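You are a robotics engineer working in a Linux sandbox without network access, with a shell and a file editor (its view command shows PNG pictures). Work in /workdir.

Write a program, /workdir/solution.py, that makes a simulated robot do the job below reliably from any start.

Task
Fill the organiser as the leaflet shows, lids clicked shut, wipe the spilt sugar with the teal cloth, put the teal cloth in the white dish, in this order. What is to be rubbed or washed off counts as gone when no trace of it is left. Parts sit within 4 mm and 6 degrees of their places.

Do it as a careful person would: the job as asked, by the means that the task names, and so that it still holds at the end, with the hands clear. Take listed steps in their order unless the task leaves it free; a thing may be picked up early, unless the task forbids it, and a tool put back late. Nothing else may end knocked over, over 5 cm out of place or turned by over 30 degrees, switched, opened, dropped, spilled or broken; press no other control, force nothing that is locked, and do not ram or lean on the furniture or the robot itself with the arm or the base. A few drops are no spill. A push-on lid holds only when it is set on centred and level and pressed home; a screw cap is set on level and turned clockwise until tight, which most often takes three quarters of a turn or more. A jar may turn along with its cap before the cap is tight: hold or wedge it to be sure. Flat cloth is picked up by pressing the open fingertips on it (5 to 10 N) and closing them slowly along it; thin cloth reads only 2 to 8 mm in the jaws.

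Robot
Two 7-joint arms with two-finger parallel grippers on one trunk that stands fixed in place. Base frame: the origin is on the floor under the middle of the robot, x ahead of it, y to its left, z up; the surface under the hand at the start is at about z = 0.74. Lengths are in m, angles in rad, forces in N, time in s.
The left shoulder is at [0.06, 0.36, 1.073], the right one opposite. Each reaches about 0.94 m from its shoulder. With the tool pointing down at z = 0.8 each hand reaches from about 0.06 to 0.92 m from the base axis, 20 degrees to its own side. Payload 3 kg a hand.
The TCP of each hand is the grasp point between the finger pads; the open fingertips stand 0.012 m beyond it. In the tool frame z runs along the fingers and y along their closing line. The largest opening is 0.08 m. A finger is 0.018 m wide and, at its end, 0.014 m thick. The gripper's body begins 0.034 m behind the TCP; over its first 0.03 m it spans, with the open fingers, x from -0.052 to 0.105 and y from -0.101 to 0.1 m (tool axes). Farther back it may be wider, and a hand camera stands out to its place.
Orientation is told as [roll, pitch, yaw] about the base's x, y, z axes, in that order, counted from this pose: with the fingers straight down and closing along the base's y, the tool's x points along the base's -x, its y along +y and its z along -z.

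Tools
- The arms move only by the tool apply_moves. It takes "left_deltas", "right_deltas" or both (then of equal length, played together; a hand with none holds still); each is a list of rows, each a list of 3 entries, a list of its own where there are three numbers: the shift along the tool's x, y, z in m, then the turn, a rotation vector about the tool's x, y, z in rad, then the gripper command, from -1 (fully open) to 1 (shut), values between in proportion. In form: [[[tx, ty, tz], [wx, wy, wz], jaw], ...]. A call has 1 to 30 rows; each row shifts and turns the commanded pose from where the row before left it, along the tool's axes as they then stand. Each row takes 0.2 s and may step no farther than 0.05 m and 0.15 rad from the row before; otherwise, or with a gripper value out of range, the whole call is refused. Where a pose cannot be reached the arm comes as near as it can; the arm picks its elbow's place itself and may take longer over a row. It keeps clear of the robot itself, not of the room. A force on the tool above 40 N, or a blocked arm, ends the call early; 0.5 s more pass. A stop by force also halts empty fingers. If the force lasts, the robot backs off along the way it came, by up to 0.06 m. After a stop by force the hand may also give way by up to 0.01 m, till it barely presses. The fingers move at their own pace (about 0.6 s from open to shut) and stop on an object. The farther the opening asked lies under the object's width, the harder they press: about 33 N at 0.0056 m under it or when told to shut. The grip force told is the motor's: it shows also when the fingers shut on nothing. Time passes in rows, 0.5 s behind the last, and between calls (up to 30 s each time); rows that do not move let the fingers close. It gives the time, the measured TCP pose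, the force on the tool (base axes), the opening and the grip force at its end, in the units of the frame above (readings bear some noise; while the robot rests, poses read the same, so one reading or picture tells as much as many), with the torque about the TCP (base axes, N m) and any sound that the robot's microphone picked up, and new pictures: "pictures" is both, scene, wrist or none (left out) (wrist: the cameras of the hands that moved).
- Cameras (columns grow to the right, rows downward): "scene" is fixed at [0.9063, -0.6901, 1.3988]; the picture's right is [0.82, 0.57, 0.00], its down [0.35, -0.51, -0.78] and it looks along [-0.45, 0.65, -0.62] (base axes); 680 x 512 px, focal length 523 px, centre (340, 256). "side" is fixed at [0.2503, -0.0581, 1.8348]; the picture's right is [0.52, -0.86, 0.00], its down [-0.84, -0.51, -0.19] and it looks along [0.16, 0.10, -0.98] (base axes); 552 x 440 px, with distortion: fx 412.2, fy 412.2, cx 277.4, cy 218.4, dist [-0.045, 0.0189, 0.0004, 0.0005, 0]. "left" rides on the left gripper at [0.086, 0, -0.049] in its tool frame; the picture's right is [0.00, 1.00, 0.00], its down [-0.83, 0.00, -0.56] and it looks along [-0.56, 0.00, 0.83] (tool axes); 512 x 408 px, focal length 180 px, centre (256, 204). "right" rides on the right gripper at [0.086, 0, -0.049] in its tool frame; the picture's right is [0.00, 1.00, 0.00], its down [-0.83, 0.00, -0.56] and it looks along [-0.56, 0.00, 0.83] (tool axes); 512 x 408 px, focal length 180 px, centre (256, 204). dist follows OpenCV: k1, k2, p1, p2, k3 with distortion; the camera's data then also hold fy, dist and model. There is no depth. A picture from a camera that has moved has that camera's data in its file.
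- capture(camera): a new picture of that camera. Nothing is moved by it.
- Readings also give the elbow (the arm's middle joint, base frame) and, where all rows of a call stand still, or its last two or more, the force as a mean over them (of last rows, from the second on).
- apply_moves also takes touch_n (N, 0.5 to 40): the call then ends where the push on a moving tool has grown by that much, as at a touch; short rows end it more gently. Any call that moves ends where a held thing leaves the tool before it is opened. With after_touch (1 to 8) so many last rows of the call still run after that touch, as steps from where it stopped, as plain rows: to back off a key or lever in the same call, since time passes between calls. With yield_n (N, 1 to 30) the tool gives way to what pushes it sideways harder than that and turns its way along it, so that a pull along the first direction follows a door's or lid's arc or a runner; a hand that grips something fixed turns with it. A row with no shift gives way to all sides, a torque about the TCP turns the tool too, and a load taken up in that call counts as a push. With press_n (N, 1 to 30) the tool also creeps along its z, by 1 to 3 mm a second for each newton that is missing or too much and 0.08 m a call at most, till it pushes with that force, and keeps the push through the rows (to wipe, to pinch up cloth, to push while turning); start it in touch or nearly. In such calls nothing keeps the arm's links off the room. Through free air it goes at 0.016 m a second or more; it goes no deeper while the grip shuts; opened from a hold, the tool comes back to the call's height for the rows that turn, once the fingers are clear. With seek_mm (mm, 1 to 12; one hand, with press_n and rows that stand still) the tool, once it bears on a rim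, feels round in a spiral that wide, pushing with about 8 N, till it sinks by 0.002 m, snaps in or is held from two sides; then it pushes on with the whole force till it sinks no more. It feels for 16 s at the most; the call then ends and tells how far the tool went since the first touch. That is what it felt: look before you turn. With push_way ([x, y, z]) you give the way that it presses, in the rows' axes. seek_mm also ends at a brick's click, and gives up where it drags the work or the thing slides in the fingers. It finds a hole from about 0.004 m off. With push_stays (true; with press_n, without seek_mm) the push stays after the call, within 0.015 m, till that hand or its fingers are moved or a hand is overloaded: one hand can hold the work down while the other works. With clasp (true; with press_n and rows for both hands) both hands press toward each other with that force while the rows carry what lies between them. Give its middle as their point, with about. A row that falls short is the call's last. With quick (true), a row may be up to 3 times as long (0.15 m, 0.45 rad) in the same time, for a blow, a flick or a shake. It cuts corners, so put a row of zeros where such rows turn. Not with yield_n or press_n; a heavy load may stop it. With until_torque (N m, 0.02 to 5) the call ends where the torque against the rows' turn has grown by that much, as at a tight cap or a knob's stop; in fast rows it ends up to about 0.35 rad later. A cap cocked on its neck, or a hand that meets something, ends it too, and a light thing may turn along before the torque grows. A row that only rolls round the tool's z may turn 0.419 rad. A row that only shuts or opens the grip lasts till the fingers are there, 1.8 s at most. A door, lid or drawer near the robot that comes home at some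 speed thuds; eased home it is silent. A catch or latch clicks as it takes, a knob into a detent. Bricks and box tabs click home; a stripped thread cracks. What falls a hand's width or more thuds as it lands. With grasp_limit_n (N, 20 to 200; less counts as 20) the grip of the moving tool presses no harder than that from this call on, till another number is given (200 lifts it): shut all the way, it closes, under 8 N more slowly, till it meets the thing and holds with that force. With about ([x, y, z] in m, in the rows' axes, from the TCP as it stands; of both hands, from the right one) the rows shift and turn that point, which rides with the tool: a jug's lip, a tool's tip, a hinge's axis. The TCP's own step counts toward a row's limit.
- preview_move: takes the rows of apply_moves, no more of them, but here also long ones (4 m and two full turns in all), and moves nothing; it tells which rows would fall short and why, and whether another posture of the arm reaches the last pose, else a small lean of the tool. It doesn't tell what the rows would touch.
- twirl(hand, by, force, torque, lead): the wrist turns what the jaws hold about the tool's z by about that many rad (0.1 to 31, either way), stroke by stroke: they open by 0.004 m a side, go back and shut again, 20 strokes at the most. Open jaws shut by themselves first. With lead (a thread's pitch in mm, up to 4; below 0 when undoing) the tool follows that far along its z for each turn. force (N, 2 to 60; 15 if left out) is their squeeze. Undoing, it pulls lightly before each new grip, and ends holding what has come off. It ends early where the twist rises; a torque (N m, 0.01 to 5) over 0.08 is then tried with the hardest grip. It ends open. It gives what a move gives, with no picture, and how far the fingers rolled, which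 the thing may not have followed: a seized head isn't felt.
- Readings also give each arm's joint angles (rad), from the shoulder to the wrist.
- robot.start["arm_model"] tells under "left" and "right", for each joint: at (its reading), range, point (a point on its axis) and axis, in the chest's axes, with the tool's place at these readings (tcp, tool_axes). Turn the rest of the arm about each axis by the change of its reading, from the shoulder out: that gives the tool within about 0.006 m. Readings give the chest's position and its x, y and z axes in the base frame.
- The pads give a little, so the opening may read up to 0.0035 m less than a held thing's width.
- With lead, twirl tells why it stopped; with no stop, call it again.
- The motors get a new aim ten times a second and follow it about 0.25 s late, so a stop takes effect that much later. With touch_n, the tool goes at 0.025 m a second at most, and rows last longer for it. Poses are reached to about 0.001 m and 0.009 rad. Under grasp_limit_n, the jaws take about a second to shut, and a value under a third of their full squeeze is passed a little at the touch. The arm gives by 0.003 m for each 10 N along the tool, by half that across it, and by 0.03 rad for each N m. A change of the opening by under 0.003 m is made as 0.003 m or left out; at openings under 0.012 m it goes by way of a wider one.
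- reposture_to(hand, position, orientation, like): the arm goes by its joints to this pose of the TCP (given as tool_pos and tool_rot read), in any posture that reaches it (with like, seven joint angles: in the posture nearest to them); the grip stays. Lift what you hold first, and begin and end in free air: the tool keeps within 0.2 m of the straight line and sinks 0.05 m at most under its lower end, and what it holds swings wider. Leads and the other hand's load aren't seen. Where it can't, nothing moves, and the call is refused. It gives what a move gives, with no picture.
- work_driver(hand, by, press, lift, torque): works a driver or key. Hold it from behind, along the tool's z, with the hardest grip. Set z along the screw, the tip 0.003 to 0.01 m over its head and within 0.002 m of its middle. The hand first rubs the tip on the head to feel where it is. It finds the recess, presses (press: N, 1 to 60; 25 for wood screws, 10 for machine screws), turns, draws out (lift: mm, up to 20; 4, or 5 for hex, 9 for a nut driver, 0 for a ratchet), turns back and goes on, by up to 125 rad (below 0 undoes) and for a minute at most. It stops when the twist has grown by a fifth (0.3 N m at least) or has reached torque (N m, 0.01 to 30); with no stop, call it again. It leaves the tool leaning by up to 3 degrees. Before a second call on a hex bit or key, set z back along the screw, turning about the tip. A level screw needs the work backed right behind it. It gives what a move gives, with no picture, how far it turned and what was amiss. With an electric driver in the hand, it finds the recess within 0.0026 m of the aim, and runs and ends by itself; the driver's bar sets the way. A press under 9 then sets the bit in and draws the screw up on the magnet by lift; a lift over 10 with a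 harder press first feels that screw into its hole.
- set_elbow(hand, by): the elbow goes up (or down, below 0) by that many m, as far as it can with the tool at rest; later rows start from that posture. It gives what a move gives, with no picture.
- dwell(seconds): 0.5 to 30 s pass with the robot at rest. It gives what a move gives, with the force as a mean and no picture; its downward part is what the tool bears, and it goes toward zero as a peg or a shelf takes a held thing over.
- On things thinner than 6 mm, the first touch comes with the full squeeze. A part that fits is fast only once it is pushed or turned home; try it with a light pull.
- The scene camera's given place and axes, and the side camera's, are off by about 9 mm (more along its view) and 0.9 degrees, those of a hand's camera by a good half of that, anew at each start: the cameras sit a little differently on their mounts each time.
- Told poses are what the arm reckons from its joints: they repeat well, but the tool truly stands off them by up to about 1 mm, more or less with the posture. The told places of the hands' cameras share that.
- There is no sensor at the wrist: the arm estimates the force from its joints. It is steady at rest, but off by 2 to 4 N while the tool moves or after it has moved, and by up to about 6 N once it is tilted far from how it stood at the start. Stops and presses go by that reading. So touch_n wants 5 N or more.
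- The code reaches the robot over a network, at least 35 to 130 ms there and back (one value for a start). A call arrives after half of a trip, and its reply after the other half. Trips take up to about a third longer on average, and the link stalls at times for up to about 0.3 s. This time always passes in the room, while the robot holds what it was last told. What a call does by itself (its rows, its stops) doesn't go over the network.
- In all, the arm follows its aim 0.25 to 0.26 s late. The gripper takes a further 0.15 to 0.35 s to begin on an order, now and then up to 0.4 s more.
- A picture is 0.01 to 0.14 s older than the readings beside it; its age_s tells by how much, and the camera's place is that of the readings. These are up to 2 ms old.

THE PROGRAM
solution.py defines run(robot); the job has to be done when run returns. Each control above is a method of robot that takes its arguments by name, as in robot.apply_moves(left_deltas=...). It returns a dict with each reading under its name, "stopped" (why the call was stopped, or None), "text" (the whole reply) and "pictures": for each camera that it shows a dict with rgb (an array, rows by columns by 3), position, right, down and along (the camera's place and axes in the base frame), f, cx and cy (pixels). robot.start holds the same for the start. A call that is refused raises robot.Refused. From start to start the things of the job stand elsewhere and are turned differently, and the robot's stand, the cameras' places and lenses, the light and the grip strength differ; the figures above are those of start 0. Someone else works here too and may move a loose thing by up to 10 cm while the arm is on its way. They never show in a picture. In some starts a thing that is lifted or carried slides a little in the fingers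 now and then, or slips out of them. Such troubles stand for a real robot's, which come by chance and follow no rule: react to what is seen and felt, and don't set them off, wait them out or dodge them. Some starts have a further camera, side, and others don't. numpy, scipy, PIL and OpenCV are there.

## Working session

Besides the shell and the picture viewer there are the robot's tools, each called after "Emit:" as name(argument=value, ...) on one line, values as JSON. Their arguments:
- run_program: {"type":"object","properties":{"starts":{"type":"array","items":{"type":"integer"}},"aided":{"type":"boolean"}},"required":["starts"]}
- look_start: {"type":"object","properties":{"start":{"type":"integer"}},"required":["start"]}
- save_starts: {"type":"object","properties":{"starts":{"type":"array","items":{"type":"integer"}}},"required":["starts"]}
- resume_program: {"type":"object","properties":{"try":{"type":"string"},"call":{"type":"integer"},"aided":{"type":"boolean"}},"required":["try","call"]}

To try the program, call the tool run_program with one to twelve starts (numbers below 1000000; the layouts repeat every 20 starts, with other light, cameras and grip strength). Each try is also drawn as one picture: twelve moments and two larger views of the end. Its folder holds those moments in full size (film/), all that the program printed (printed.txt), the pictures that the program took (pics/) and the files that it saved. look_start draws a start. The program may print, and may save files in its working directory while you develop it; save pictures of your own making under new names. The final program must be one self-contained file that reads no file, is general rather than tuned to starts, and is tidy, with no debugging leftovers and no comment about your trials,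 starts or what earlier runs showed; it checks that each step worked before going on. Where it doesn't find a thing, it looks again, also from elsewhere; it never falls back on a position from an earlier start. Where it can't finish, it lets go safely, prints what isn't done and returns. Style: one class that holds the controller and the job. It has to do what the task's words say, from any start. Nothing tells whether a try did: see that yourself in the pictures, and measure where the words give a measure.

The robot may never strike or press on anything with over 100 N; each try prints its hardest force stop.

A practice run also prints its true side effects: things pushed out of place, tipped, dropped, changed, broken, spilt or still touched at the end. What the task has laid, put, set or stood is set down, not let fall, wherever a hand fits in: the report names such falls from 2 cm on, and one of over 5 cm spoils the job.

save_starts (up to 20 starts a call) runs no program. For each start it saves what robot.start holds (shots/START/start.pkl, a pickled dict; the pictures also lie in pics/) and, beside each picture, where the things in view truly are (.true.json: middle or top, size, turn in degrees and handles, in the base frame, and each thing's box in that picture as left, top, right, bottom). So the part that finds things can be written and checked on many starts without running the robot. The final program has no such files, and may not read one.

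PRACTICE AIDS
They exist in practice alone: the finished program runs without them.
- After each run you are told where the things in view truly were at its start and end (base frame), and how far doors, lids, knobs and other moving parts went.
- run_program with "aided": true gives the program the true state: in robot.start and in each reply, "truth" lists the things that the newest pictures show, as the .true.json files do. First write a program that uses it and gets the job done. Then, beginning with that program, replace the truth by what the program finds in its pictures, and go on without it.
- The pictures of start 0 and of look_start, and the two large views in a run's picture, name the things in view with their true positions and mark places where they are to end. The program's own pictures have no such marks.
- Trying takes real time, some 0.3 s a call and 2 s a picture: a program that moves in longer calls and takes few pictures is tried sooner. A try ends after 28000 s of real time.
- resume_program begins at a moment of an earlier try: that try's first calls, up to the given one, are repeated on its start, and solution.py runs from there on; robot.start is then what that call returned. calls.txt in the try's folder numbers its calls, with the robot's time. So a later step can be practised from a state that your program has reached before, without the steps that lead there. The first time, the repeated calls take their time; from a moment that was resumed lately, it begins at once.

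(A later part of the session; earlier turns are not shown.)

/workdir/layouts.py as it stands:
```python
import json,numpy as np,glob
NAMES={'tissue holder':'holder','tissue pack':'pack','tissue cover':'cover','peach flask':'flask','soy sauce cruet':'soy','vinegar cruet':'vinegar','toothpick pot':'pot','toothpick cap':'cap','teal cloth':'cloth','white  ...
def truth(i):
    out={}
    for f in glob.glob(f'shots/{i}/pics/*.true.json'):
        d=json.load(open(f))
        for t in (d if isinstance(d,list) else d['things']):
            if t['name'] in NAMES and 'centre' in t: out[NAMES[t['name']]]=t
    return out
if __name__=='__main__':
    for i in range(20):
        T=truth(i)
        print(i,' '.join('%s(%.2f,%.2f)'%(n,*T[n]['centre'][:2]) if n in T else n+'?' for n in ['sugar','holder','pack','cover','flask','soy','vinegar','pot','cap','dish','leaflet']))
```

Emit:
run_program(starts=[114,115,116,117,118,119,120,121])

```text
start 114: the program ran to its end; ended at 613 s after 318 calls; force stops 0; side effects: none; picture: runs/047_start114/film.png
truly, at the start (base frame, m): tissue holder middle [0.693, 0.265, 0.755], turned 5.0 degrees; tissue pack middle [0.573, 0.189, 0.763], turned 81.0 degrees; peach flask middle [0.463, -0.137, 0.8], turned 103.0 degrees; soy sauce cruet middle [0.718, -0.221, 0.783], turned -29.0 degrees; vinegar cruet middle [0.506, 0.012, 0.783], turned 114.0 degrees; toothpick pot middle [0.398, -0.444, 0.77], turned -126.0 degrees; tissue cover middle [0.69, 0.133, 0.762], turned 39.0 degrees; toothpick cap middle [0.434, -0.297, 0.752], turned 129.0 degrees; teal cloth middle [0.428, 0.241, 0.745], its own corners [[0.374, 0.293, 0.741], [0.372, 0.287, 0.744], [0.371, 0.285, 0.746], [0.379, 0.291, 0.749]], 28%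 lying open; spilt sugar middle [0.445, -0.1, 0.74], turned 90.0 degrees; white dish top [0.569, -0.46, 0.743], turned 112.0 degrees; white dish middle [0.569, -0.46, 0.748], turned -68.0 degrees
truly, at the end (base frame, m): tissue holder middle [0.654, -0.032, 0.761], turned -89.0 degrees; tissue pack middle [0.655, -0.032, 0.773], turned 91.0 degrees; peach flask middle [0.655, -0.153, 0.806], turned 103.0 degrees; soy sauce cruet middle [0.581, 0.004, 0.789], turned -29.0 degrees; vinegar cruet middle [0.58, -0.075, 0.789], turned 114.0 degrees; toothpick pot middle [0.58, -0.154, 0.777], turned 134.0 degrees; tissue cover middle [0.654, -0.032, 0.784], turned 91.0 degrees; toothpick cap middle [0.58, -0.154, 0.802], turned -150.0 degrees; teal cloth middle [0.566, -0.458, 0.762], its own corners [[0.515, -0.46, 0.745], [0.515, -0.468, 0.746], [0.508, -0.446, 0.745], [0.511, -0.435, 0.751]], 19% lying open; spilt sugar middle [0.445, -0.1, 0.74], turned 90.0 degrees; white dish top [0.569, -0.46, 0.743], turned 112.0 degrees; white dish middle [0.569, -0.46, 0.748], turned -68.0 degrees

start 115: the program ran to its end; ended at 549 s after 308 calls; force stops 0; side effects: none; picture: runs/047_start115/film.png
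truly, at the start (base frame, m): tissue holder middle [0.811, 0.26, 0.755], turned 86.0 degrees; tissue pack middle [0.498, 0.177, 0.763], turned 127.0 degrees; peach flask middle [0.527, -0.193, 0.8], turned -157.0 degrees; soy sauce cruet middle [0.612, -0.039, 0.783], turned 22.0 degrees; vinegar cruet middle [0.443, -0.13, 0.783], turned -37.0 degrees; toothpick pot middle [0.556, 0.037, 0.77], turned 43.0 degrees; tissue cover middle [0.62, 0.246, 0.762], turned -113.0 degrees; toothpick cap middle [0.503, -0.276, 0.752], turned 43.0 degrees; teal cloth middle [0.528, 0.391, 0.745], its own corners [[0.474, 0.443, 0.741], [0.471, 0.437, 0.744], [0.471, 0.436, 0.746], [0.479, 0.441, 0.749]], 28% lying open; spilt sugar middle [0.545, 0.05, 0.74], turned 90.0 degrees; white dish top [0.736, -0.281, 0.743], turned 106.0 degrees; white dish middle [0.736, -0.281, 0.748], turned -74.0 degrees
truly, at the end (base frame, m): tissue holder middle [0.755, 0.118, 0.761], turned 90.0 degrees; tissue pack middle [0.755, 0.117, 0.773], turned 89.0 degrees; peach flask middle [0.754, -0.004, 0.806], turned -137.0 degrees; soy sauce cruet middle [0.68, 0.153, 0.789], turned 22.0 degrees; vinegar cruet middle [0.68, 0.075, 0.789], turned -37.0 degrees; toothpick pot middle [0.681, -0.002, 0.777], turned 33.0 degrees; tissue cover middle [0.755, 0.118, 0.784], turned -90.0 degrees; toothpick cap middle [0.681, -0.002, 0.802], turned -177.0 degrees; teal cloth middle [0.741, -0.297, 0.764], its own corners [[0.7, -0.331, 0.745], [0.694, -0.33, 0.745], [0.695, -0.336, 0.748], [0.696, -0.331, 0.75]], 16% lying open; spilt sugar middle [0.545, 0.05, 0.74], turned 90.0 degrees; white dish top [0.736, -0.281, 0.743], turned 106.0 degrees

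start 116: the program ran to its end; ended at 549 s after 311 calls; force stops 0; side effects: none; picture: runs/047_start116/film.png
truly, at the start (base frame, m): tissue holder middle [0.74, 0.212, 0.755], turned 128.0 degrees; tissue pack middle [0.468, 0.125, 0.763], turned -128.0 degrees; peach flask middle [0.43, -0.052, 0.8], turned 62.0 degrees; soy sauce cruet middle [0.439, -0.214, 0.783], turned -28.0 degrees; vinegar cruet middle [0.383, -0.133, 0.783], turned -157.0 degrees; toothpick pot middle [0.537, -0.26, 0.77], turned -169.0 degrees; tissue cover middle [0.583, 0.282, 0.762], turned 14.0 degrees; toothpick cap middle [0.587, -0.173, 0.752], turned -23.0 degrees; teal cloth middle [0.428, 0.291, 0.745], its own corners [[0.374, 0.343, 0.741], [0.371, 0.337, 0.744], [0.371, 0.336, 0.746], [0.379, 0.341, 0.749]], 28% lying open; spilt sugar middle [0.445, -0.05, 0.74], turned 90.0 degrees; white dish top [0.712, -0.374, 0.743], turned 112.0 degrees; white dish middle [0.712, -0.374, 0.748], turned -68.0 degrees
truly, at the end (base frame, m): tissue holder middle [0.654, 0.018, 0.761], turned 90.0 degrees; tissue pack middle [0.653, 0.018, 0.773], turned -90.0 degrees; peach flask middle [0.654, -0.104, 0.806], turned 62.0 degrees; soy sauce cruet middle [0.58, 0.053, 0.789], turned -29.0 degrees; vinegar cruet middle [0.58, -0.025, 0.789], turned -157.0 degrees; toothpick pot middle [0.58, -0.104, 0.777], turned -149.0 degrees; tissue cover middle [0.654, 0.018, 0.784], turned 90.0 degrees; toothpick cap middle [0.58, -0.104, 0.802], turned -67.0 degrees; teal cloth middle [0.707, -0.372, 0.761], its own corners [[0.656, -0.375, 0.745], [0.656, -0.384, 0.746], [0.647, -0.355, 0.746], [0.651, -0.347, 0.751]], 19% lying open; spilt sugar middle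 [0.445, -0.05, 0.74], turned 90.0 degrees; white dish top [0.712, -0.374, 0.743], turned 112.0 degrees

start 117: the program ran to its end; ended at 441 s after 264 calls; force stops 0; side effects: none; picture: runs/047_start117/film.png
truly, at the start (base frame, m): tissue holder middle [0.741, 0.301, 0.755], turned -142.0 degrees; tissue pack middle [0.533, 0.251, 0.763], turned 179.0 degrees; peach flask middle [0.381, 0.214, 0.8], turned -68.0 degrees; soy sauce cruet middle [0.496, -0.028, 0.783], turned 41.0 degrees; vinegar cruet middle [0.436, -0.177, 0.783], turned -143.0 degrees; toothpick pot middle [0.515, -0.158, 0.77], turned -170.0 degrees; tissue cover middle [0.556, 0.367, 0.762], turned -105.0 degrees; toothpick cap middle [0.626, -0.116, 0.752], turned 92.0 degrees; teal cloth middle [0.428, 0.391, 0.745], its own corners [[0.374, 0.443, 0.741], [0.372, 0.437, 0.744], [0.371, 0.435, 0.746], [0.379, 0.441, 0.749]], 28% lying open; spilt sugar middle [0.445, 0.05, 0.74], turned 90.0 degrees; white dish top [0.529, -0.335, 0.743], turned -81.0 degrees; leaflet middle [0.821, -0.023, 0.873], turned -91.0 degrees; white dish middle [0.529, -0.335, 0.748], turned 99.0 degrees
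truly, at the end (base frame, m): tissue holder middle [0.654, 0.119, 0.761], turned -90.0 degrees; tissue pack middle [0.654, 0.119, 0.773], turned -89.0 degrees; peach flask middle [0.654, -0.004, 0.806], turned -68.0 degrees; soy sauce cruet middle [0.579, 0.153, 0.789], turned 40.0 degrees; vinegar cruet middle [0.58, 0.074, 0.789], turned -143.0 degrees; toothpick pot middle [0.58, -0.003, 0.777], turned -170.0 degrees; tissue cover middle [0.654, 0.119, 0.784], turned -90.0 degrees; toothpick cap middle [0.58, -0.003, 0.802], turned 92.0 degrees; teal cloth middle [0.54, -0.337, 0.759], its own corners [[0.531, -0.277, 0.745], [0.524, -0.28, 0.746], [0.519, -0.278, 0.748], [0.525, -0.279, 0.751]], 20% lying open; spilt sugar middle [0.445, 0.05, 0.74], turned 90.0 degrees; white dish top [0.529, -0.335, 0.743], turned -81.0 degrees; brush comb middle [0.51, -0.765, 0.751], turned -90.0 degrees; wheel axle middle [0.42, -0.83, 0.749], turned -87.0 degrees

start 118: the program ran to its end; ended at 529 s after 300 calls; force stops 0; side effects: none; picture: runs/047_start118/film.png
truly, at the start (base frame, m): tissue holder middle [0.614, 0.256, 0.755], turned 68.0 degrees; tissue pack middle [0.448, 0.108, 0.763], turned -71.0 degrees; peach flask middle [0.299, -0.004, 0.8], turned 177.0 degrees; soy sauce cruet middle [0.387, -0.068, 0.783], turned -97.0 degrees; vinegar cruet middle [0.364, 0.162, 0.783], turned -136.0 degrees; toothpick pot middle [0.377, -0.389, 0.77], turned 149.0 degrees; tissue cover middle [0.503, 0.374, 0.762], turned 95.0 degrees; toothpick cap middle [0.345, -0.19, 0.752], turned 74.0 degrees; teal cloth middle [0.378, 0.291, 0.745], its own corners [[0.324, 0.343, 0.741], [0.321, 0.337, 0.744], [0.321, 0.336, 0.746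], [0.329, 0.341, 0.749]], 28% lying open; spilt sugar middle [0.395, -0.05, 0.74], turned 90.0 degrees; white dish top [0.584, -0.294, 0.743], turned 111.0 degrees; white dish middle [0.584, -0.294, 0.748], turned -69.0 degrees; leaflet middle [0.831, 0.015, 0.873], turned -96.0 degrees
truly, at the end (base frame, m): tissue holder middle [0.605, 0.018, 0.761], turned 90.0 degrees; tissue pack middle [0.605, 0.017, 0.773], turned -90.0 degrees; peach flask middle [0.605, -0.104, 0.806], turned 176.0 degrees; soy sauce cruet middle [0.529, 0.053, 0.789], turned -97.0 degrees; vinegar cruet middle [0.53, -0.025, 0.789], turned -136.0 degrees; toothpick pot middle [0.53, -0.103, 0.777], turned 49.0 degrees; tissue cover middle [0.605, 0.018, 0.784], turned 90.0 degrees; toothpick cap middle [0.53, -0.103, 0.802], turned 54.0 degrees; teal cloth middle [0.586, -0.295, 0.759], its own corners [[0.613, -0.243, 0.745], [0.599, -0.244, 0.756], [0.565, -0.25, 0.745], [0.57, -0.234, 0.751]], 24% lying open; spilt sugar middle [0.395, -0.05, 0.74], turned 90.0 degrees; white dish top [0.585, -0.298, 0.743], turned 111.0 degrees

start 119: the program ran to its end; ended at 550 s after 306 calls; force stops 0; side effects: none; picture: runs/047_start119/film.png
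truly, at the start (base frame, m): tissue holder middle [0.623, 0.222, 0.755], turned 101.0 degrees; tissue pack middle [0.401, 0.047, 0.763], turned -18.0 degrees; peach flask middle [0.371, -0.125, 0.8], turned -163.0 degrees; soy sauce cruet middle [0.494, -0.238, 0.783], turned 71.0 degrees; vinegar cruet middle [0.38, -0.03, 0.783], turned 94.0 degrees; toothpick pot middle [0.381, -0.364, 0.77], turned 18.0 degrees; tissue cover middle [0.53, 0.239, 0.762], turned -90.0 degrees; toothpick cap middle [0.451, -0.062, 0.752], turned -155.0 degrees; teal cloth middle [0.378, 0.291, 0.745], its own corners [[0.324, 0.343, 0.741], [0.321, 0.337, 0.744], [0.321, 0.336, 0.746], [0.329, 0.341, 0.749]], 28% lying open; spilt sugar middle [0.395, -0.05, 0.74], turned 90.0 degrees; white dish top [0.573, -0.388, 0.743], turned 85.0 degrees; leaflet middle [0.826, -0.085, 0.873], turned -78.0 degrees; white dish middle [0.573, -0.388, 0.748], turned -95.0 degrees
truly, at the end (base frame, m): tissue holder middle [0.605, 0.018, 0.761], turned 90.0 degrees; tissue pack middle [0.605, 0.017, 0.773], turned -90.0 degrees; peach flask middle [0.604, -0.103, 0.806], turned -163.0 degrees; soy sauce cruet middle [0.531, 0.054, 0.789], turned 71.0 degrees; vinegar cruet middle [0.53, -0.024, 0.789], turned 94.0 degrees; toothpick pot middle [0.529, -0.104, 0.777], turned -82.0 degrees; tissue cover middle [0.605, 0.018, 0.784], turned -90.0 degrees; toothpick cap middle [0.529, -0.104, 0.803], turned -124.0 degrees; teal cloth middle [0.569, -0.392, 0.767], its own corners [[0.514, -0.397, 0.745], [0.515, -0.401, 0.747], [0.513, -0.404, 0.75], [0.516, -0.398, 0.751]], 16% lying open; spilt sugar middle [0.395, -0.05, 0.74], turned 90.0 degrees; white dish top [0.573, -0.388, 0.743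], turned 85.0 degrees

start 120: the program ran to its end; ended at 470 s after 271 calls; force stops 0; side effects: none; picture: runs/047_start120/film.png
truly, at the start (base frame, m): tissue holder middle [0.395, 0.191, 0.755], turned 170.0 degrees; tissue pack middle [0.327, 0.037, 0.763], turned 86.0 degrees; peach flask middle [0.59, -0.14, 0.8], turned -136.0 degrees; soy sauce cruet middle [0.375, -0.175, 0.783], turned -163.0 degrees; vinegar cruet middle [0.395, -0.026, 0.783], turned -53.0 degrees; toothpick pot middle [0.398, -0.328, 0.77], turned -118.0 degrees; tissue cover middle [0.623, 0.268, 0.762], turned 151.0 degrees; toothpick cap middle [0.302, -0.17, 0.752], turned -11.0 degrees; teal cloth middle [0.378, 0.341, 0.745], its own corners [[0.324, 0.393, 0.741], [0.321, 0.387, 0.744], [0.321, 0.386, 0.746], [0.329, 0.391, 0.749]], 28% lying open; spilt sugar middle [0.395, 0.0, 0.74], turned 90.0 degrees; white dish top [0.542, -0.348, 0.743], turned 88.0 degrees; white dish middle [0.542, -0.348, 0.748], turned -92.0 degrees; leaflet middle [0.855, -0.086, 0.873], turned -95.0 degrees
truly, at the end (base frame, m): tissue holder middle [0.605, 0.068, 0.761], turned 90.0 degrees; tissue pack middle [0.604, 0.068, 0.773], turned 91.0 degrees; peach flask middle [0.605, -0.054, 0.806], turned -136.0 degrees; soy sauce cruet middle [0.529, 0.103, 0.789], turned -163.0 degrees; vinegar cruet middle [0.529, 0.024, 0.789], turned -52.0 degrees; toothpick pot middle [0.531, -0.053, 0.777], turned -47.0 degrees; tissue cover middle [0.605, 0.068, 0.784], turned 90.0 degrees; toothpick cap middle [0.531, -0.053, 0.802], turned -30.0 degrees; teal cloth middle [0.552, -0.355, 0.757], its own corners [[0.566, -0.292, 0.745], [0.553, -0.292,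 0.748], [0.55, -0.29, 0.749], [0.556, -0.293, 0.752]], 22% lying open; spilt sugar middle [0.395, 0.0, 0.74], turned 90.0 degrees; white dish top [0.542, -0.348, 0.743], turned 88.0 degrees; brush comb middle [0.46, -0.815, 0.751], turned -90.0 degrees

start 121: the program ran to its end; ended at 666 s after 327 calls; force stops 0; side effects: none; picture: runs/047_start121/film.png
truly, at the start (base frame, m): tissue holder middle [0.741, 0.265, 0.755], turned -33.0 degrees; tissue pack middle [0.517, -0.146, 0.763], turned 110.0 degrees; peach flask middle [0.517, 0.069, 0.8], turned 98.0 degrees; soy sauce cruet middle [0.468, -0.514, 0.783], turned 83.0 degrees; vinegar cruet middle [0.635, -0.26, 0.783], turned 96.0 degrees; toothpick pot middle [0.541, -0.404, 0.77], turned -152.0 degrees; tissue cover middle [0.616, 0.125, 0.762], turned -94.0 degrees; toothpick cap middle [0.439, -0.162, 0.752], turned 25.0 degrees; teal cloth middle [0.478, 0.241, 0.745], its own corners [[0.424, 0.293, 0.741], [0.422, 0.287, 0.744], [0.421, 0.285, 0.746], [0.429, 0.291, 0.749]], 28% lying open; spilt sugar middle [0.495, -0.1, 0.74], turned 90.0 degrees; white dish top [0.678, -0.415, 0.743], turned 87.0 degrees; white dish middle [0.678, -0.415, 0.748], turned -93.0 degrees; leaflet middle [0.909, -0.12, 0.873], turned -98.0 degrees
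truly, at the end (base frame, m): tissue holder middle [0.705, -0.032, 0.761], turned -90.0 degrees; tissue pack middle [0.705, -0.032, 0.773], turned 90.0 degrees; peach flask middle [0.705, -0.152, 0.806], turned 100.0 degrees; soy sauce cruet middle [0.631, 0.003, 0.789], turned 103.0 degrees; vinegar cruet middle [0.629, -0.076, 0.789], turned 116.0 degrees; toothpick pot middle [0.63, -0.154, 0.777], turned 146.0 degrees; tissue cover middle [0.705, -0.032, 0.784], turned -90.0 degrees; toothpick cap middle [0.63, -0.154, 0.802], turned -5.0 degrees; teal cloth middle [0.674, -0.42, 0.764], its own corners [[0.615, -0.43, 0.745], [0.617, -0.437, 0.747], [0.614, -0.436, 0.749], [0.619, -0.428, 0.749]], 17% lying open; spilt sugar middle [0.495, -0.1, 0.74], turned 90.0 degrees; white dish top [0.678, -0.415, 0.743], turned 87.0 degrees
```

```bash
cd /workdir; grep -c dwell runs/047_*/calls.txt; wc -c runs/047_*/printed.txt | head -9; cat tmp/sugf.py; python tmp/sugf.py 047
```

```text
runs/047_start114/calls.txt:0
runs/047_start115/calls.txt:0
runs/047_start116/calls.txt:0
runs/047_start117/calls.txt:0
runs/047_start118/calls.txt:0
runs/047_start119/calls.txt:0
runs/047_start120/calls.txt:0
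runs/047_start121/calls.txt:1
0 runs/047_start114/printed.txt
0 runs/047_start115/printed.txt
0 runs/047_start116/printed.txt
0 runs/047_start117/printed.txt
0 runs/047_start118/printed.txt
0 runs/047_start119/printed.txt
0 runs/047_start120/printed.txt
0 runs/047_start121/printed.txt
0 total
# sugf.py RUNPAT : before/after enhanced top views of the sugar's place, from pics/ only
import sys,glob,json,re,numpy as np,cv2
sys.path.insert(0,'.')
from layouts import truth
rows=[]
def top(f,c,half=0.10,res=0.001):
    j=json.load(open(f[:-4]+'.json')); im=cv2.imread(f)[...,::-1].astype(np.float32)
    a=np.arange(-half,half,res); X,Y=np.meshgrid(c[0]-a,c[1]-a,indexing='ij')
    P=np.stack([X,Y,np.full_like(X,0.74)],-1)-j['position']; z=P@j['along']
    u=(P@j['right'])/z*j['f']+j['cx']; v=(P@j['down'])/z*j['f']+j['cy']
    o=cv2.remap(im,np.float32(u),np.float32(v),cv2.INTER_LINEAR)
    r=o[...,2]/(o[...,0]+10); m=np.median(r[60:140,60:140][o[60:140,60:140,0]>30]) if (o[60:140,60:140,0]>30).any() else .2
    return np.uint8(np.clip((r-min(m,.4)+0.12)*500,0,255))
for pat in sys.argv[1:]:
  for d in sorted(glob.glob(f'runs/{pat}*')):
    s=int(d.split('start')[1]); c=np.array(truth(s%20)['sugar']['centre'])
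    F=sorted(glob.glob(d+'/pics/*.png'),key=lambda f:int(f.split('/')[-1].split('_')[0])); F=[f for f in F if 'left' in f or 'right' in f]
    pos=np.array([json.load(open(f[:-4]+'.json'))['position'] for f in F])
    near=(np.linalg.norm(pos[:,:2]-c[:2],axis=1)<0.24)
    D=lambda a,b:np.linalg.norm(pos[a]-pos[b])
    trip=[i for i in range(len(F)-2) if near[i:i+3].all() and abs(D(i,i+2)-0.1)<0.006 and abs(D(i,i+1)-0.074)<0.006 and abs(D(i+1,i+2)-0.074)<0.006]
    i=trip[-1]
    k=trip[0]
    before=min(range(max(0,k-9),k-6),key=lambda n:np.linalg.norm(pos[n]-c))
    print(d,[F[t].split('/')[-1] for t in trip],F[before].split('/')[-1])
    col=np.vstack([top(F[n],c) for n in (before,i,i+1,i+2)])
    cv2.putText(col,str(s),(2,14),0,0.5,255,1); rows.append(col)
cv2.imwrite('tmp/a.png',np.hstack(rows))
runs/047_start114 ['313_left.png'] 279_right.png
runs/047_start115 ['301_left.png'] 264_right.png
runs/047_start116 ['303_left.png'] 273_left.png
runs/047_start117 ['281_left.png'] 247_left.png
runs/047_start118 ['291_left.png'] 258_left.png
runs/047_start119 ['299_left.png'] 269_left.png
runs/047_start120 ['289_left.png'] 259_left.png
runs/047_start121 ['323_left.png'] 292_left.png
```

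View /workdir/tmp/a.png

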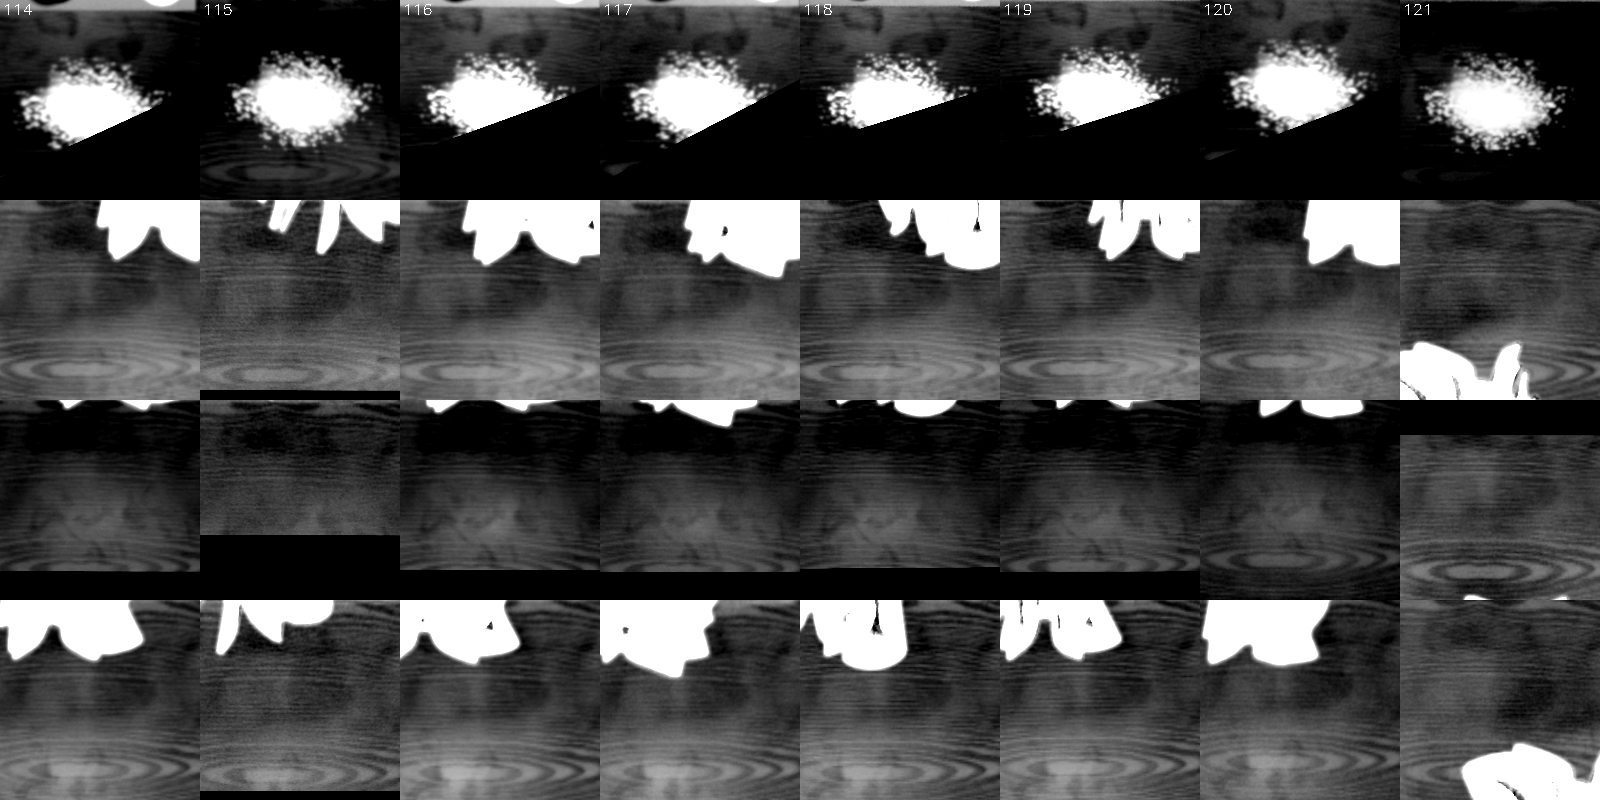

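```bash
cd /workdir; cmp solution.py tmp/final_v2.py && echo same; grep -n -B3 -A1 dwell runs/047_start121/calls.txt
```

```text
same
118-118 226.3 s capture
119-119 226.6 s preview_move
120-120 228.9 s apply_moves
121:121 231.0 s dwell
122-122 233.1 s apply_moves
```

Emit:
run_program(starts=[122,123,124,125,126,127])

```text
start 122: the program ran to its end; ended at 552 s after 298 calls; force stops 0; side effects: none; picture: runs/048_start122/film.png
truly, at the start (base frame, m): tissue holder middle [0.64, 0.114, 0.755], turned 34.0 degrees; tissue pack middle [0.371, 0.12, 0.763], turned 153.0 degrees; peach flask middle [0.344, -0.2, 0.8], turned -155.0 degrees; soy sauce cruet middle [0.457, 0.002, 0.783], turned 124.0 degrees; vinegar cruet middle [0.491, 0.1, 0.783], turned -107.0 degrees; toothpick pot middle [0.34, -0.409, 0.77], turned -1.0 degrees; tissue cover middle [0.656, 0.284, 0.762], turned 81.0 degrees; toothpick cap middle [0.685, -0.112, 0.752], turned -82.0 degrees; teal cloth middle [0.378, 0.241, 0.745], its own corners [[0.324, 0.293, 0.741], [0.322, 0.287, 0.744], [0.321, 0.285, 0.746], [0.329, 0.291, 0.749]], 28% lying open; spilt sugar middle [0.395, -0.1, 0.74], turned 90.0 degrees; white dish top [0.522, -0.409, 0.743], turned 136.0 degrees; white dish middle [0.522, -0.409, 0.748], turned -44.0 degrees
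truly, at the end (base frame, m): tissue holder middle [0.605, -0.032, 0.761], turned 90.0 degrees; tissue pack middle [0.605, -0.033, 0.773], turned 89.0 degrees; peach flask middle [0.604, -0.154, 0.806], turned -155.0 degrees; soy sauce cruet middle [0.53, 0.002, 0.789], turned 124.0 degrees; vinegar cruet middle [0.53, -0.076, 0.789], turned -107.0 degrees; toothpick pot middle [0.53, -0.152, 0.777], turned 129.0 degrees; tissue cover middle [0.605, -0.032, 0.784], turned 90.0 degrees; toothpick cap middle [0.53, -0.152, 0.802], turned 84.0 degrees; teal cloth middle [0.517, -0.411, 0.763], its own corners [[0.468, -0.431, 0.745], [0.473, -0.44, 0.746], [0.457, -0.429, 0.754], [0.459, -0.42, 0.755]], 19% lying open; spilt sugar middle [0.395, -0.1, 0.74], turned 90.0 degrees; white dish middle [0.522, -0.409, 0.748], turned -44.0 degrees

start 123: the program ran to its end; ended at 693 s after 361 calls; force stops 0; side effects: none; picture: runs/048_start123/film.png
truly, at the start (base frame, m): tissue holder middle [0.577, 0.107, 0.755], turned 6.0 degrees; tissue pack middle [0.395, 0.049, 0.763], turned -65.0 degrees; peach flask middle [0.408, -0.137, 0.8], turned -153.0 degrees; soy sauce cruet middle [0.54, -0.263, 0.783], turned 137.0 degrees; vinegar cruet middle [0.435, -0.273, 0.783], turned -103.0 degrees; toothpick pot middle [0.303, -0.349, 0.77], turned 57.0 degrees; tissue cover middle [0.579, 0.211, 0.762], turned -165.0 degrees; toothpick cap middle [0.316, -0.253, 0.752], turned -118.0 degrees; teal cloth middle [0.328, 0.241, 0.745], its own corners [[0.274, 0.293, 0.741], [0.271, 0.287, 0.744], [0.271, 0.286, 0.746], [0.279, 0.291, 0.749]], 28% lying open; spilt sugar middle [0.345, -0.1, 0.74], turned 90.0 degrees; white dish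 top [0.48, -0.416, 0.743], turned 81.0 degrees; white dish middle [0.48, -0.416, 0.748], turned -99.0 degrees; leaflet middle [0.793, -0.01, 0.873], turned -90.0 degrees
truly, at the end (base frame, m): tissue holder middle [0.554, -0.031, 0.761], turned 91.0 degrees; tissue pack middle [0.554, -0.032, 0.773], turned -90.0 degrees; peach flask middle [0.554, -0.153, 0.806], turned -155.0 degrees; soy sauce cruet middle [0.48, 0.003, 0.789], turned 136.0 degrees; vinegar cruet middle [0.481, -0.075, 0.789], turned -92.0 degrees; toothpick pot middle [0.48, -0.154, 0.777], turned -104.0 degrees; tissue cover middle [0.554, -0.031, 0.784], turned -89.0 degrees; toothpick cap middle [0.48, -0.154, 0.802], turned -128.0 degrees; teal cloth middle [0.481, -0.41, 0.763], its own corners [[0.433, -0.384, 0.745], [0.433, -0.393, 0.747], [0.437, -0.372, 0.748], [0.446, -0.361, 0.755]], 18% lying open; spilt sugar middle [0.345, -0.1, 0.74], turned 90.0 degrees; white dish top [0.48, -0.416, 0.743], turned 81.0 degrees; white dish middle [0.48, -0.416, 0.748], turned -99.0 degrees

start 124: the program ran to its end; ended at 580 s after 315 calls; force stops 0; side effects: none; picture: runs/048_start124/film.png
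truly, at the start (base frame, m): tissue holder middle [0.764, 0.077, 0.755], turned 94.0 degrees; tissue pack middle [0.463, 0.064, 0.763], turned 30.0 degrees; peach flask middle [0.456, -0.143, 0.8], turned 171.0 degrees; soy sauce cruet middle [0.428, -0.304, 0.783], turned -5.0 degrees; vinegar cruet middle [0.437, -0.059, 0.783], turned -16.0 degrees; toothpick pot middle [0.479, -0.47, 0.77], turned -23.0 degrees; tissue cover middle [0.634, 0.262, 0.762], turned -8.0 degrees; toothpick cap middle [0.552, -0.329, 0.752], turned -21.0 degrees; teal cloth middle [0.428, 0.241, 0.745], its own corners [[0.374, 0.293, 0.741], [0.371, 0.287, 0.744], [0.371, 0.286, 0.746], [0.379, 0.291, 0.749]], 28% lying open; spilt sugar middle [0.445, -0.1, 0.74], turned 90.0 degrees; white dish top [0.708, -0.378, 0.743], turned 84.0 degrees; white dish middle [0.708, -0.378, 0.748], turned -96.0 degrees
truly, at the end (base frame, m): tissue holder middle [0.655, -0.032, 0.761], turned 90.0 degrees; tissue pack middle [0.655, -0.033, 0.773], turned 89.0 degrees; peach flask middle [0.654, -0.154, 0.806], turned -169.0 degrees; soy sauce cruet middle [0.581, 0.003, 0.789], turned -5.0 degrees; vinegar cruet middle [0.581, -0.075, 0.789], turned -16.0 degrees; toothpick pot middle [0.581, -0.152, 0.777], turned -73.0 degrees; tissue cover middle [0.655, -0.032, 0.784], turned -90.0 degrees; toothpick cap middle [0.581, -0.152, 0.802], turned 44.0 degrees; teal cloth middle [0.705, -0.378, 0.764], its own corners [[0.656, -0.39, 0.745], [0.658, -0.397, 0.747], [0.646, -0.389, 0.753], [0.648, -0.381, 0.754]], 18% lying open; white dish top [0.708, -0.378, 0.743], turned 84.0 degrees

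start 125: the program ran to its end; ended at 817 s after 405 calls; force stops 0; side effects: none; picture: runs/048_start125/film.png
truly, at the start (base frame, m): tissue holder middle [0.828, 0.363, 0.755], turned -167.0 degrees; tissue pack middle [0.63, 0.187, 0.763], turned -105.0 degrees; peach flask middle [0.773, 0.214, 0.8], turned -60.0 degrees; soy sauce cruet middle [0.482, -0.013, 0.783], turned 171.0 degrees; vinegar cruet middle [0.524, -0.111, 0.783], turned -88.0 degrees; toothpick pot middle [0.732, -0.37, 0.77], turned 47.0 degrees; tissue cover middle [0.463, 0.114, 0.762], turned 90.0 degrees; toothpick cap middle [0.452, -0.17, 0.752], turned -152.0 degrees; teal cloth middle [0.528, 0.341, 0.745], its own corners [[0.474, 0.393, 0.741], [0.472, 0.387, 0.744], [0.471, 0.385, 0.746], [0.479, 0.391, 0.749]], 28% lying open; spilt sugar middle [0.545, 0.0, 0.74], turned 90.0 degrees; white dish top [0.669, -0.199, 0.743], turned -98.0 degrees; white dish middle [0.669, -0.199, 0.748], turned 82.0 degrees
truly, at the end (base frame, m): tissue holder middle [0.754, 0.067, 0.761], turned -90.0 degrees; tissue pack middle [0.754, 0.068, 0.773], turned -91.0 degrees; peach flask middle [0.754, -0.053, 0.806], turned -71.0 degrees; soy sauce cruet middle [0.681, 0.102, 0.789], turned 176.0 degrees; vinegar cruet middle [0.679, 0.025, 0.789], turned -35.0 degrees; toothpick pot middle [0.681, -0.053, 0.777], turned 17.0 degrees; tissue cover middle [0.754, 0.067, 0.784], turned 90.0 degrees; toothpick cap middle [0.681, -0.052, 0.803], turned -64.0 degrees; teal cloth middle [0.671, -0.206, 0.753], its own corners [[0.677, -0.142, 0.745], [0.68, -0.137, 0.748], [0.677, -0.137, 0.75], [0.687, -0.14, 0.753]], 26% lying open; spilt sugar middle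 [0.545, 0.0, 0.74], turned 90.0 degrees; white dish top [0.669, -0.199, 0.743], turned -98.0 degrees

start 126: the program ran to its end; ended at 491 s after 280 calls; force stops 0; side effects: none; picture: runs/048_start126/film.png
truly, at the start (base frame, m): tissue holder middle [0.8, 0.067, 0.755], turned -28.0 degrees; tissue pack middle [0.579, -0.055, 0.763], turned 26.0 degrees; peach flask middle [0.553, -0.427, 0.8], turned -62.0 degrees; soy sauce cruet middle [0.6, 0.029, 0.783], turned 105.0 degrees; vinegar cruet middle [0.59, -0.349, 0.783], turned -105.0 degrees; toothpick pot middle [0.495, -0.555, 0.77], turned -143.0 degrees; tissue cover middle [0.65, 0.162, 0.762], turned -87.0 degrees; toothpick cap middle [0.53, -0.147, 0.752], turned 131.0 degrees; teal cloth middle [0.528, 0.191, 0.745], its own corners [[0.474, 0.243, 0.741], [0.471, 0.237, 0.744], [0.471, 0.236, 0.746], [0.479, 0.241, 0.749]], 28% lying open; spilt sugar middle [0.545, -0.15, 0.74], turned 90.0 degrees; white dish top [0.762, -0.44, 0.743], turned 79.0 degrees; white dish middle [0.762, -0.44, 0.748], turned -101.0 degrees
truly, at the end (base frame, m): tissue holder middle [0.755, -0.082, 0.761], turned -90.0 degrees; tissue pack middle [0.755, -0.083, 0.773], turned 90.0 degrees; peach flask middle [0.755, -0.203, 0.806], turned -62.0 degrees; soy sauce cruet middle [0.68, -0.046, 0.789], turned 105.0 degrees; vinegar cruet middle [0.681, -0.125, 0.789], turned -85.0 degrees; toothpick pot middle [0.68, -0.203, 0.777], turned -172.0 degrees; tissue cover middle [0.755, -0.082, 0.784], turned -90.0 degrees; toothpick cap middle [0.68, -0.203, 0.802], turned 171.0 degrees; teal cloth middle [0.757, -0.434, 0.752], its own corners [[0.691, -0.426, 0.745],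 [0.689, -0.419, 0.746], [0.689, -0.421, 0.748], [0.694, -0.413, 0.752]], 26% lying open; spilt sugar middle [0.545, -0.15, 0.74], turned 90.0 degrees; white dish top [0.762, -0.44, 0.743], turned 79.0 degrees

start 127: the program ran to its end; ended at 507 s after 295 calls; force stops 0; side effects: none; picture: runs/048_start127/film.png
truly, at the start (base frame, m): tissue holder middle [0.741, 0.188, 0.755], turned -73.0 degrees; tissue pack middle [0.475, 0.114, 0.763], turned 113.0 degrees; peach flask middle [0.55, -0.016, 0.8], turned 125.0 degrees; soy sauce cruet middle [0.459, -0.067, 0.783], turned 76.0 degrees; vinegar cruet middle [0.454, -0.17, 0.783], turned 115.0 degrees; toothpick pot middle [0.487, -0.335, 0.77], turned 22.0 degrees; tissue cover middle [0.619, 0.18, 0.762], turned -113.0 degrees; toothpick cap middle [0.445, 0.004, 0.752], turned -28.0 degrees; teal cloth middle [0.478, 0.291, 0.745], its own corners [[0.424, 0.343, 0.741], [0.422, 0.337, 0.744], [0.421, 0.335, 0.746], [0.429, 0.341, 0.749]], 28% lying open; spilt sugar middle [0.495, -0.05, 0.74], turned 90.0 degrees; white dish top [0.648, -0.296, 0.743], turned -89.0 degrees; white dish middle [0.648, -0.296, 0.748], turned 91.0 degrees
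truly, at the end (base frame, m): tissue holder middle [0.705, 0.018, 0.761], turned -90.0 degrees; tissue pack middle [0.705, 0.019, 0.773], turned 89.0 degrees; peach flask middle [0.705, -0.102, 0.806], turned 125.0 degrees; soy sauce cruet middle [0.63, 0.054, 0.789], turned 76.0 degrees; vinegar cruet middle [0.629, -0.024, 0.789], turned 115.0 degrees; toothpick pot middle [0.63, -0.102, 0.777], turned 83.0 degrees; tissue cover middle [0.705, 0.018, 0.784], turned -90.0 degrees; toothpick cap middle [0.63, -0.102, 0.802], turned 2.0 degrees; teal cloth middle [0.646, -0.298, 0.763], its own corners [[0.589, -0.315, 0.745], [0.592, -0.322, 0.747], [0.59, -0.322, 0.749], [0.592, -0.314, 0.751]], 17% lying open; spilt sugar middle [0.495, -0.05, 0.74], turned 90.0 degrees; white dish top [0.648, -0.296, 0.743], turned -89.0 degrees
```

```bash
cd /workdir; grep -c dwell runs/048_*/calls.txt; cat runs/048_*/printed.txt | wc -c; python tmp/sugf.py 048
```

```text
runs/048_start122/calls.txt:0
runs/048_start123/calls.txt:2
runs/048_start124/calls.txt:0
runs/048_start125/calls.txt:3
runs/048_start126/calls.txt:0
runs/048_start127/calls.txt:0
0
runs/048_start122 ['292_left.png'] 256_right.png
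runs/048_start123 ['359_left.png'] 328_left.png
runs/048_start124 ['309_left.png'] 275_right.png
runs/048_start125 ['430_left.png'] 393_right.png
runs/048_start126 ['300_right.png'] 267_right.png
runs/048_start127 ['286_left.png'] 251_right.png
```

View /workdir/tmp/a.png

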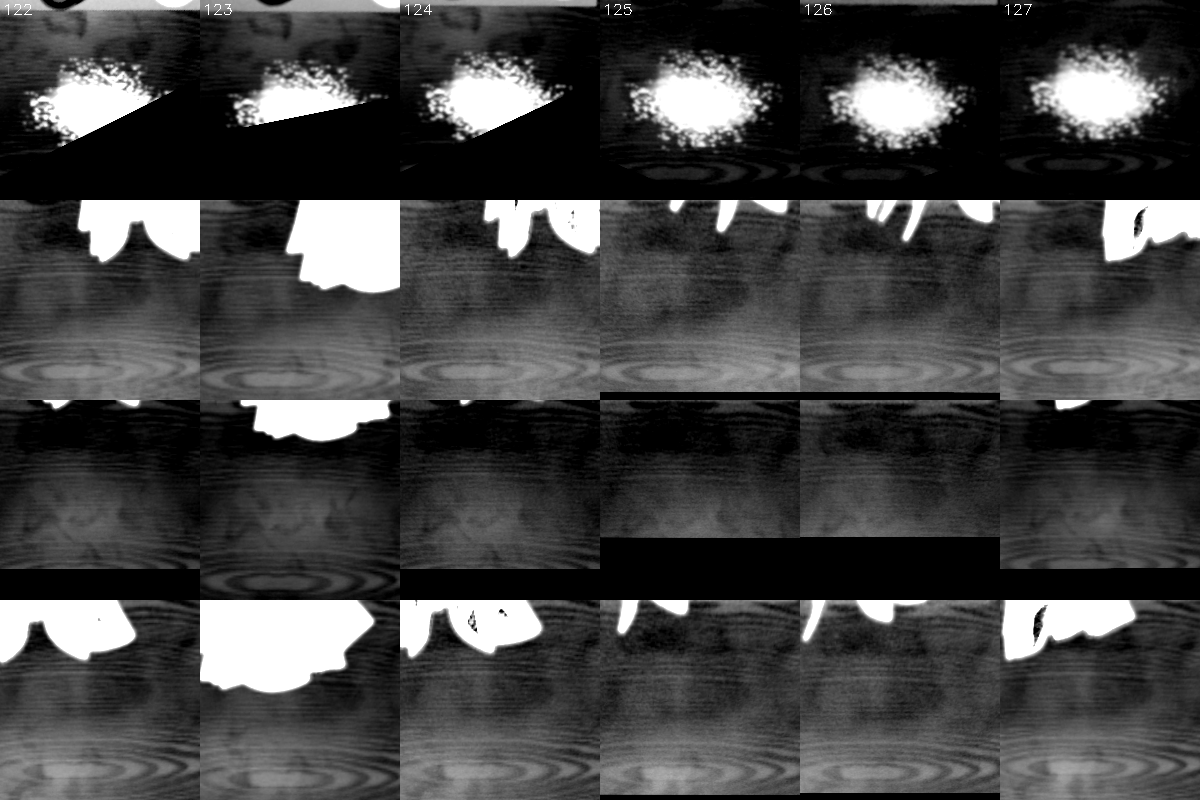

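View /workdir/runs/048_start125/film.png

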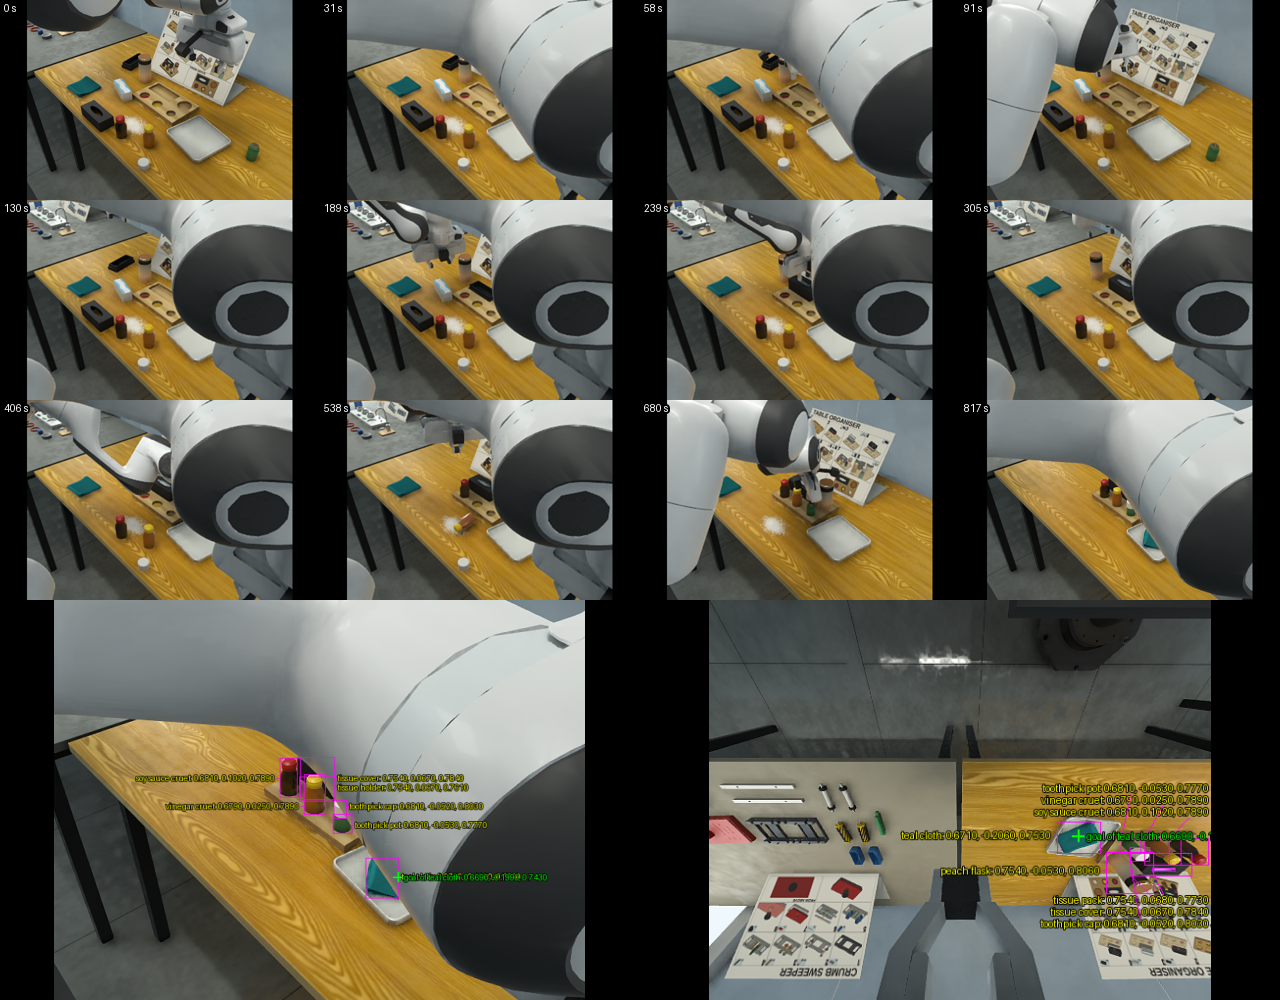

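```bash
cd /workdir; cmp solution.py tmp/final_v2.py && echo same
```

```text
same
```

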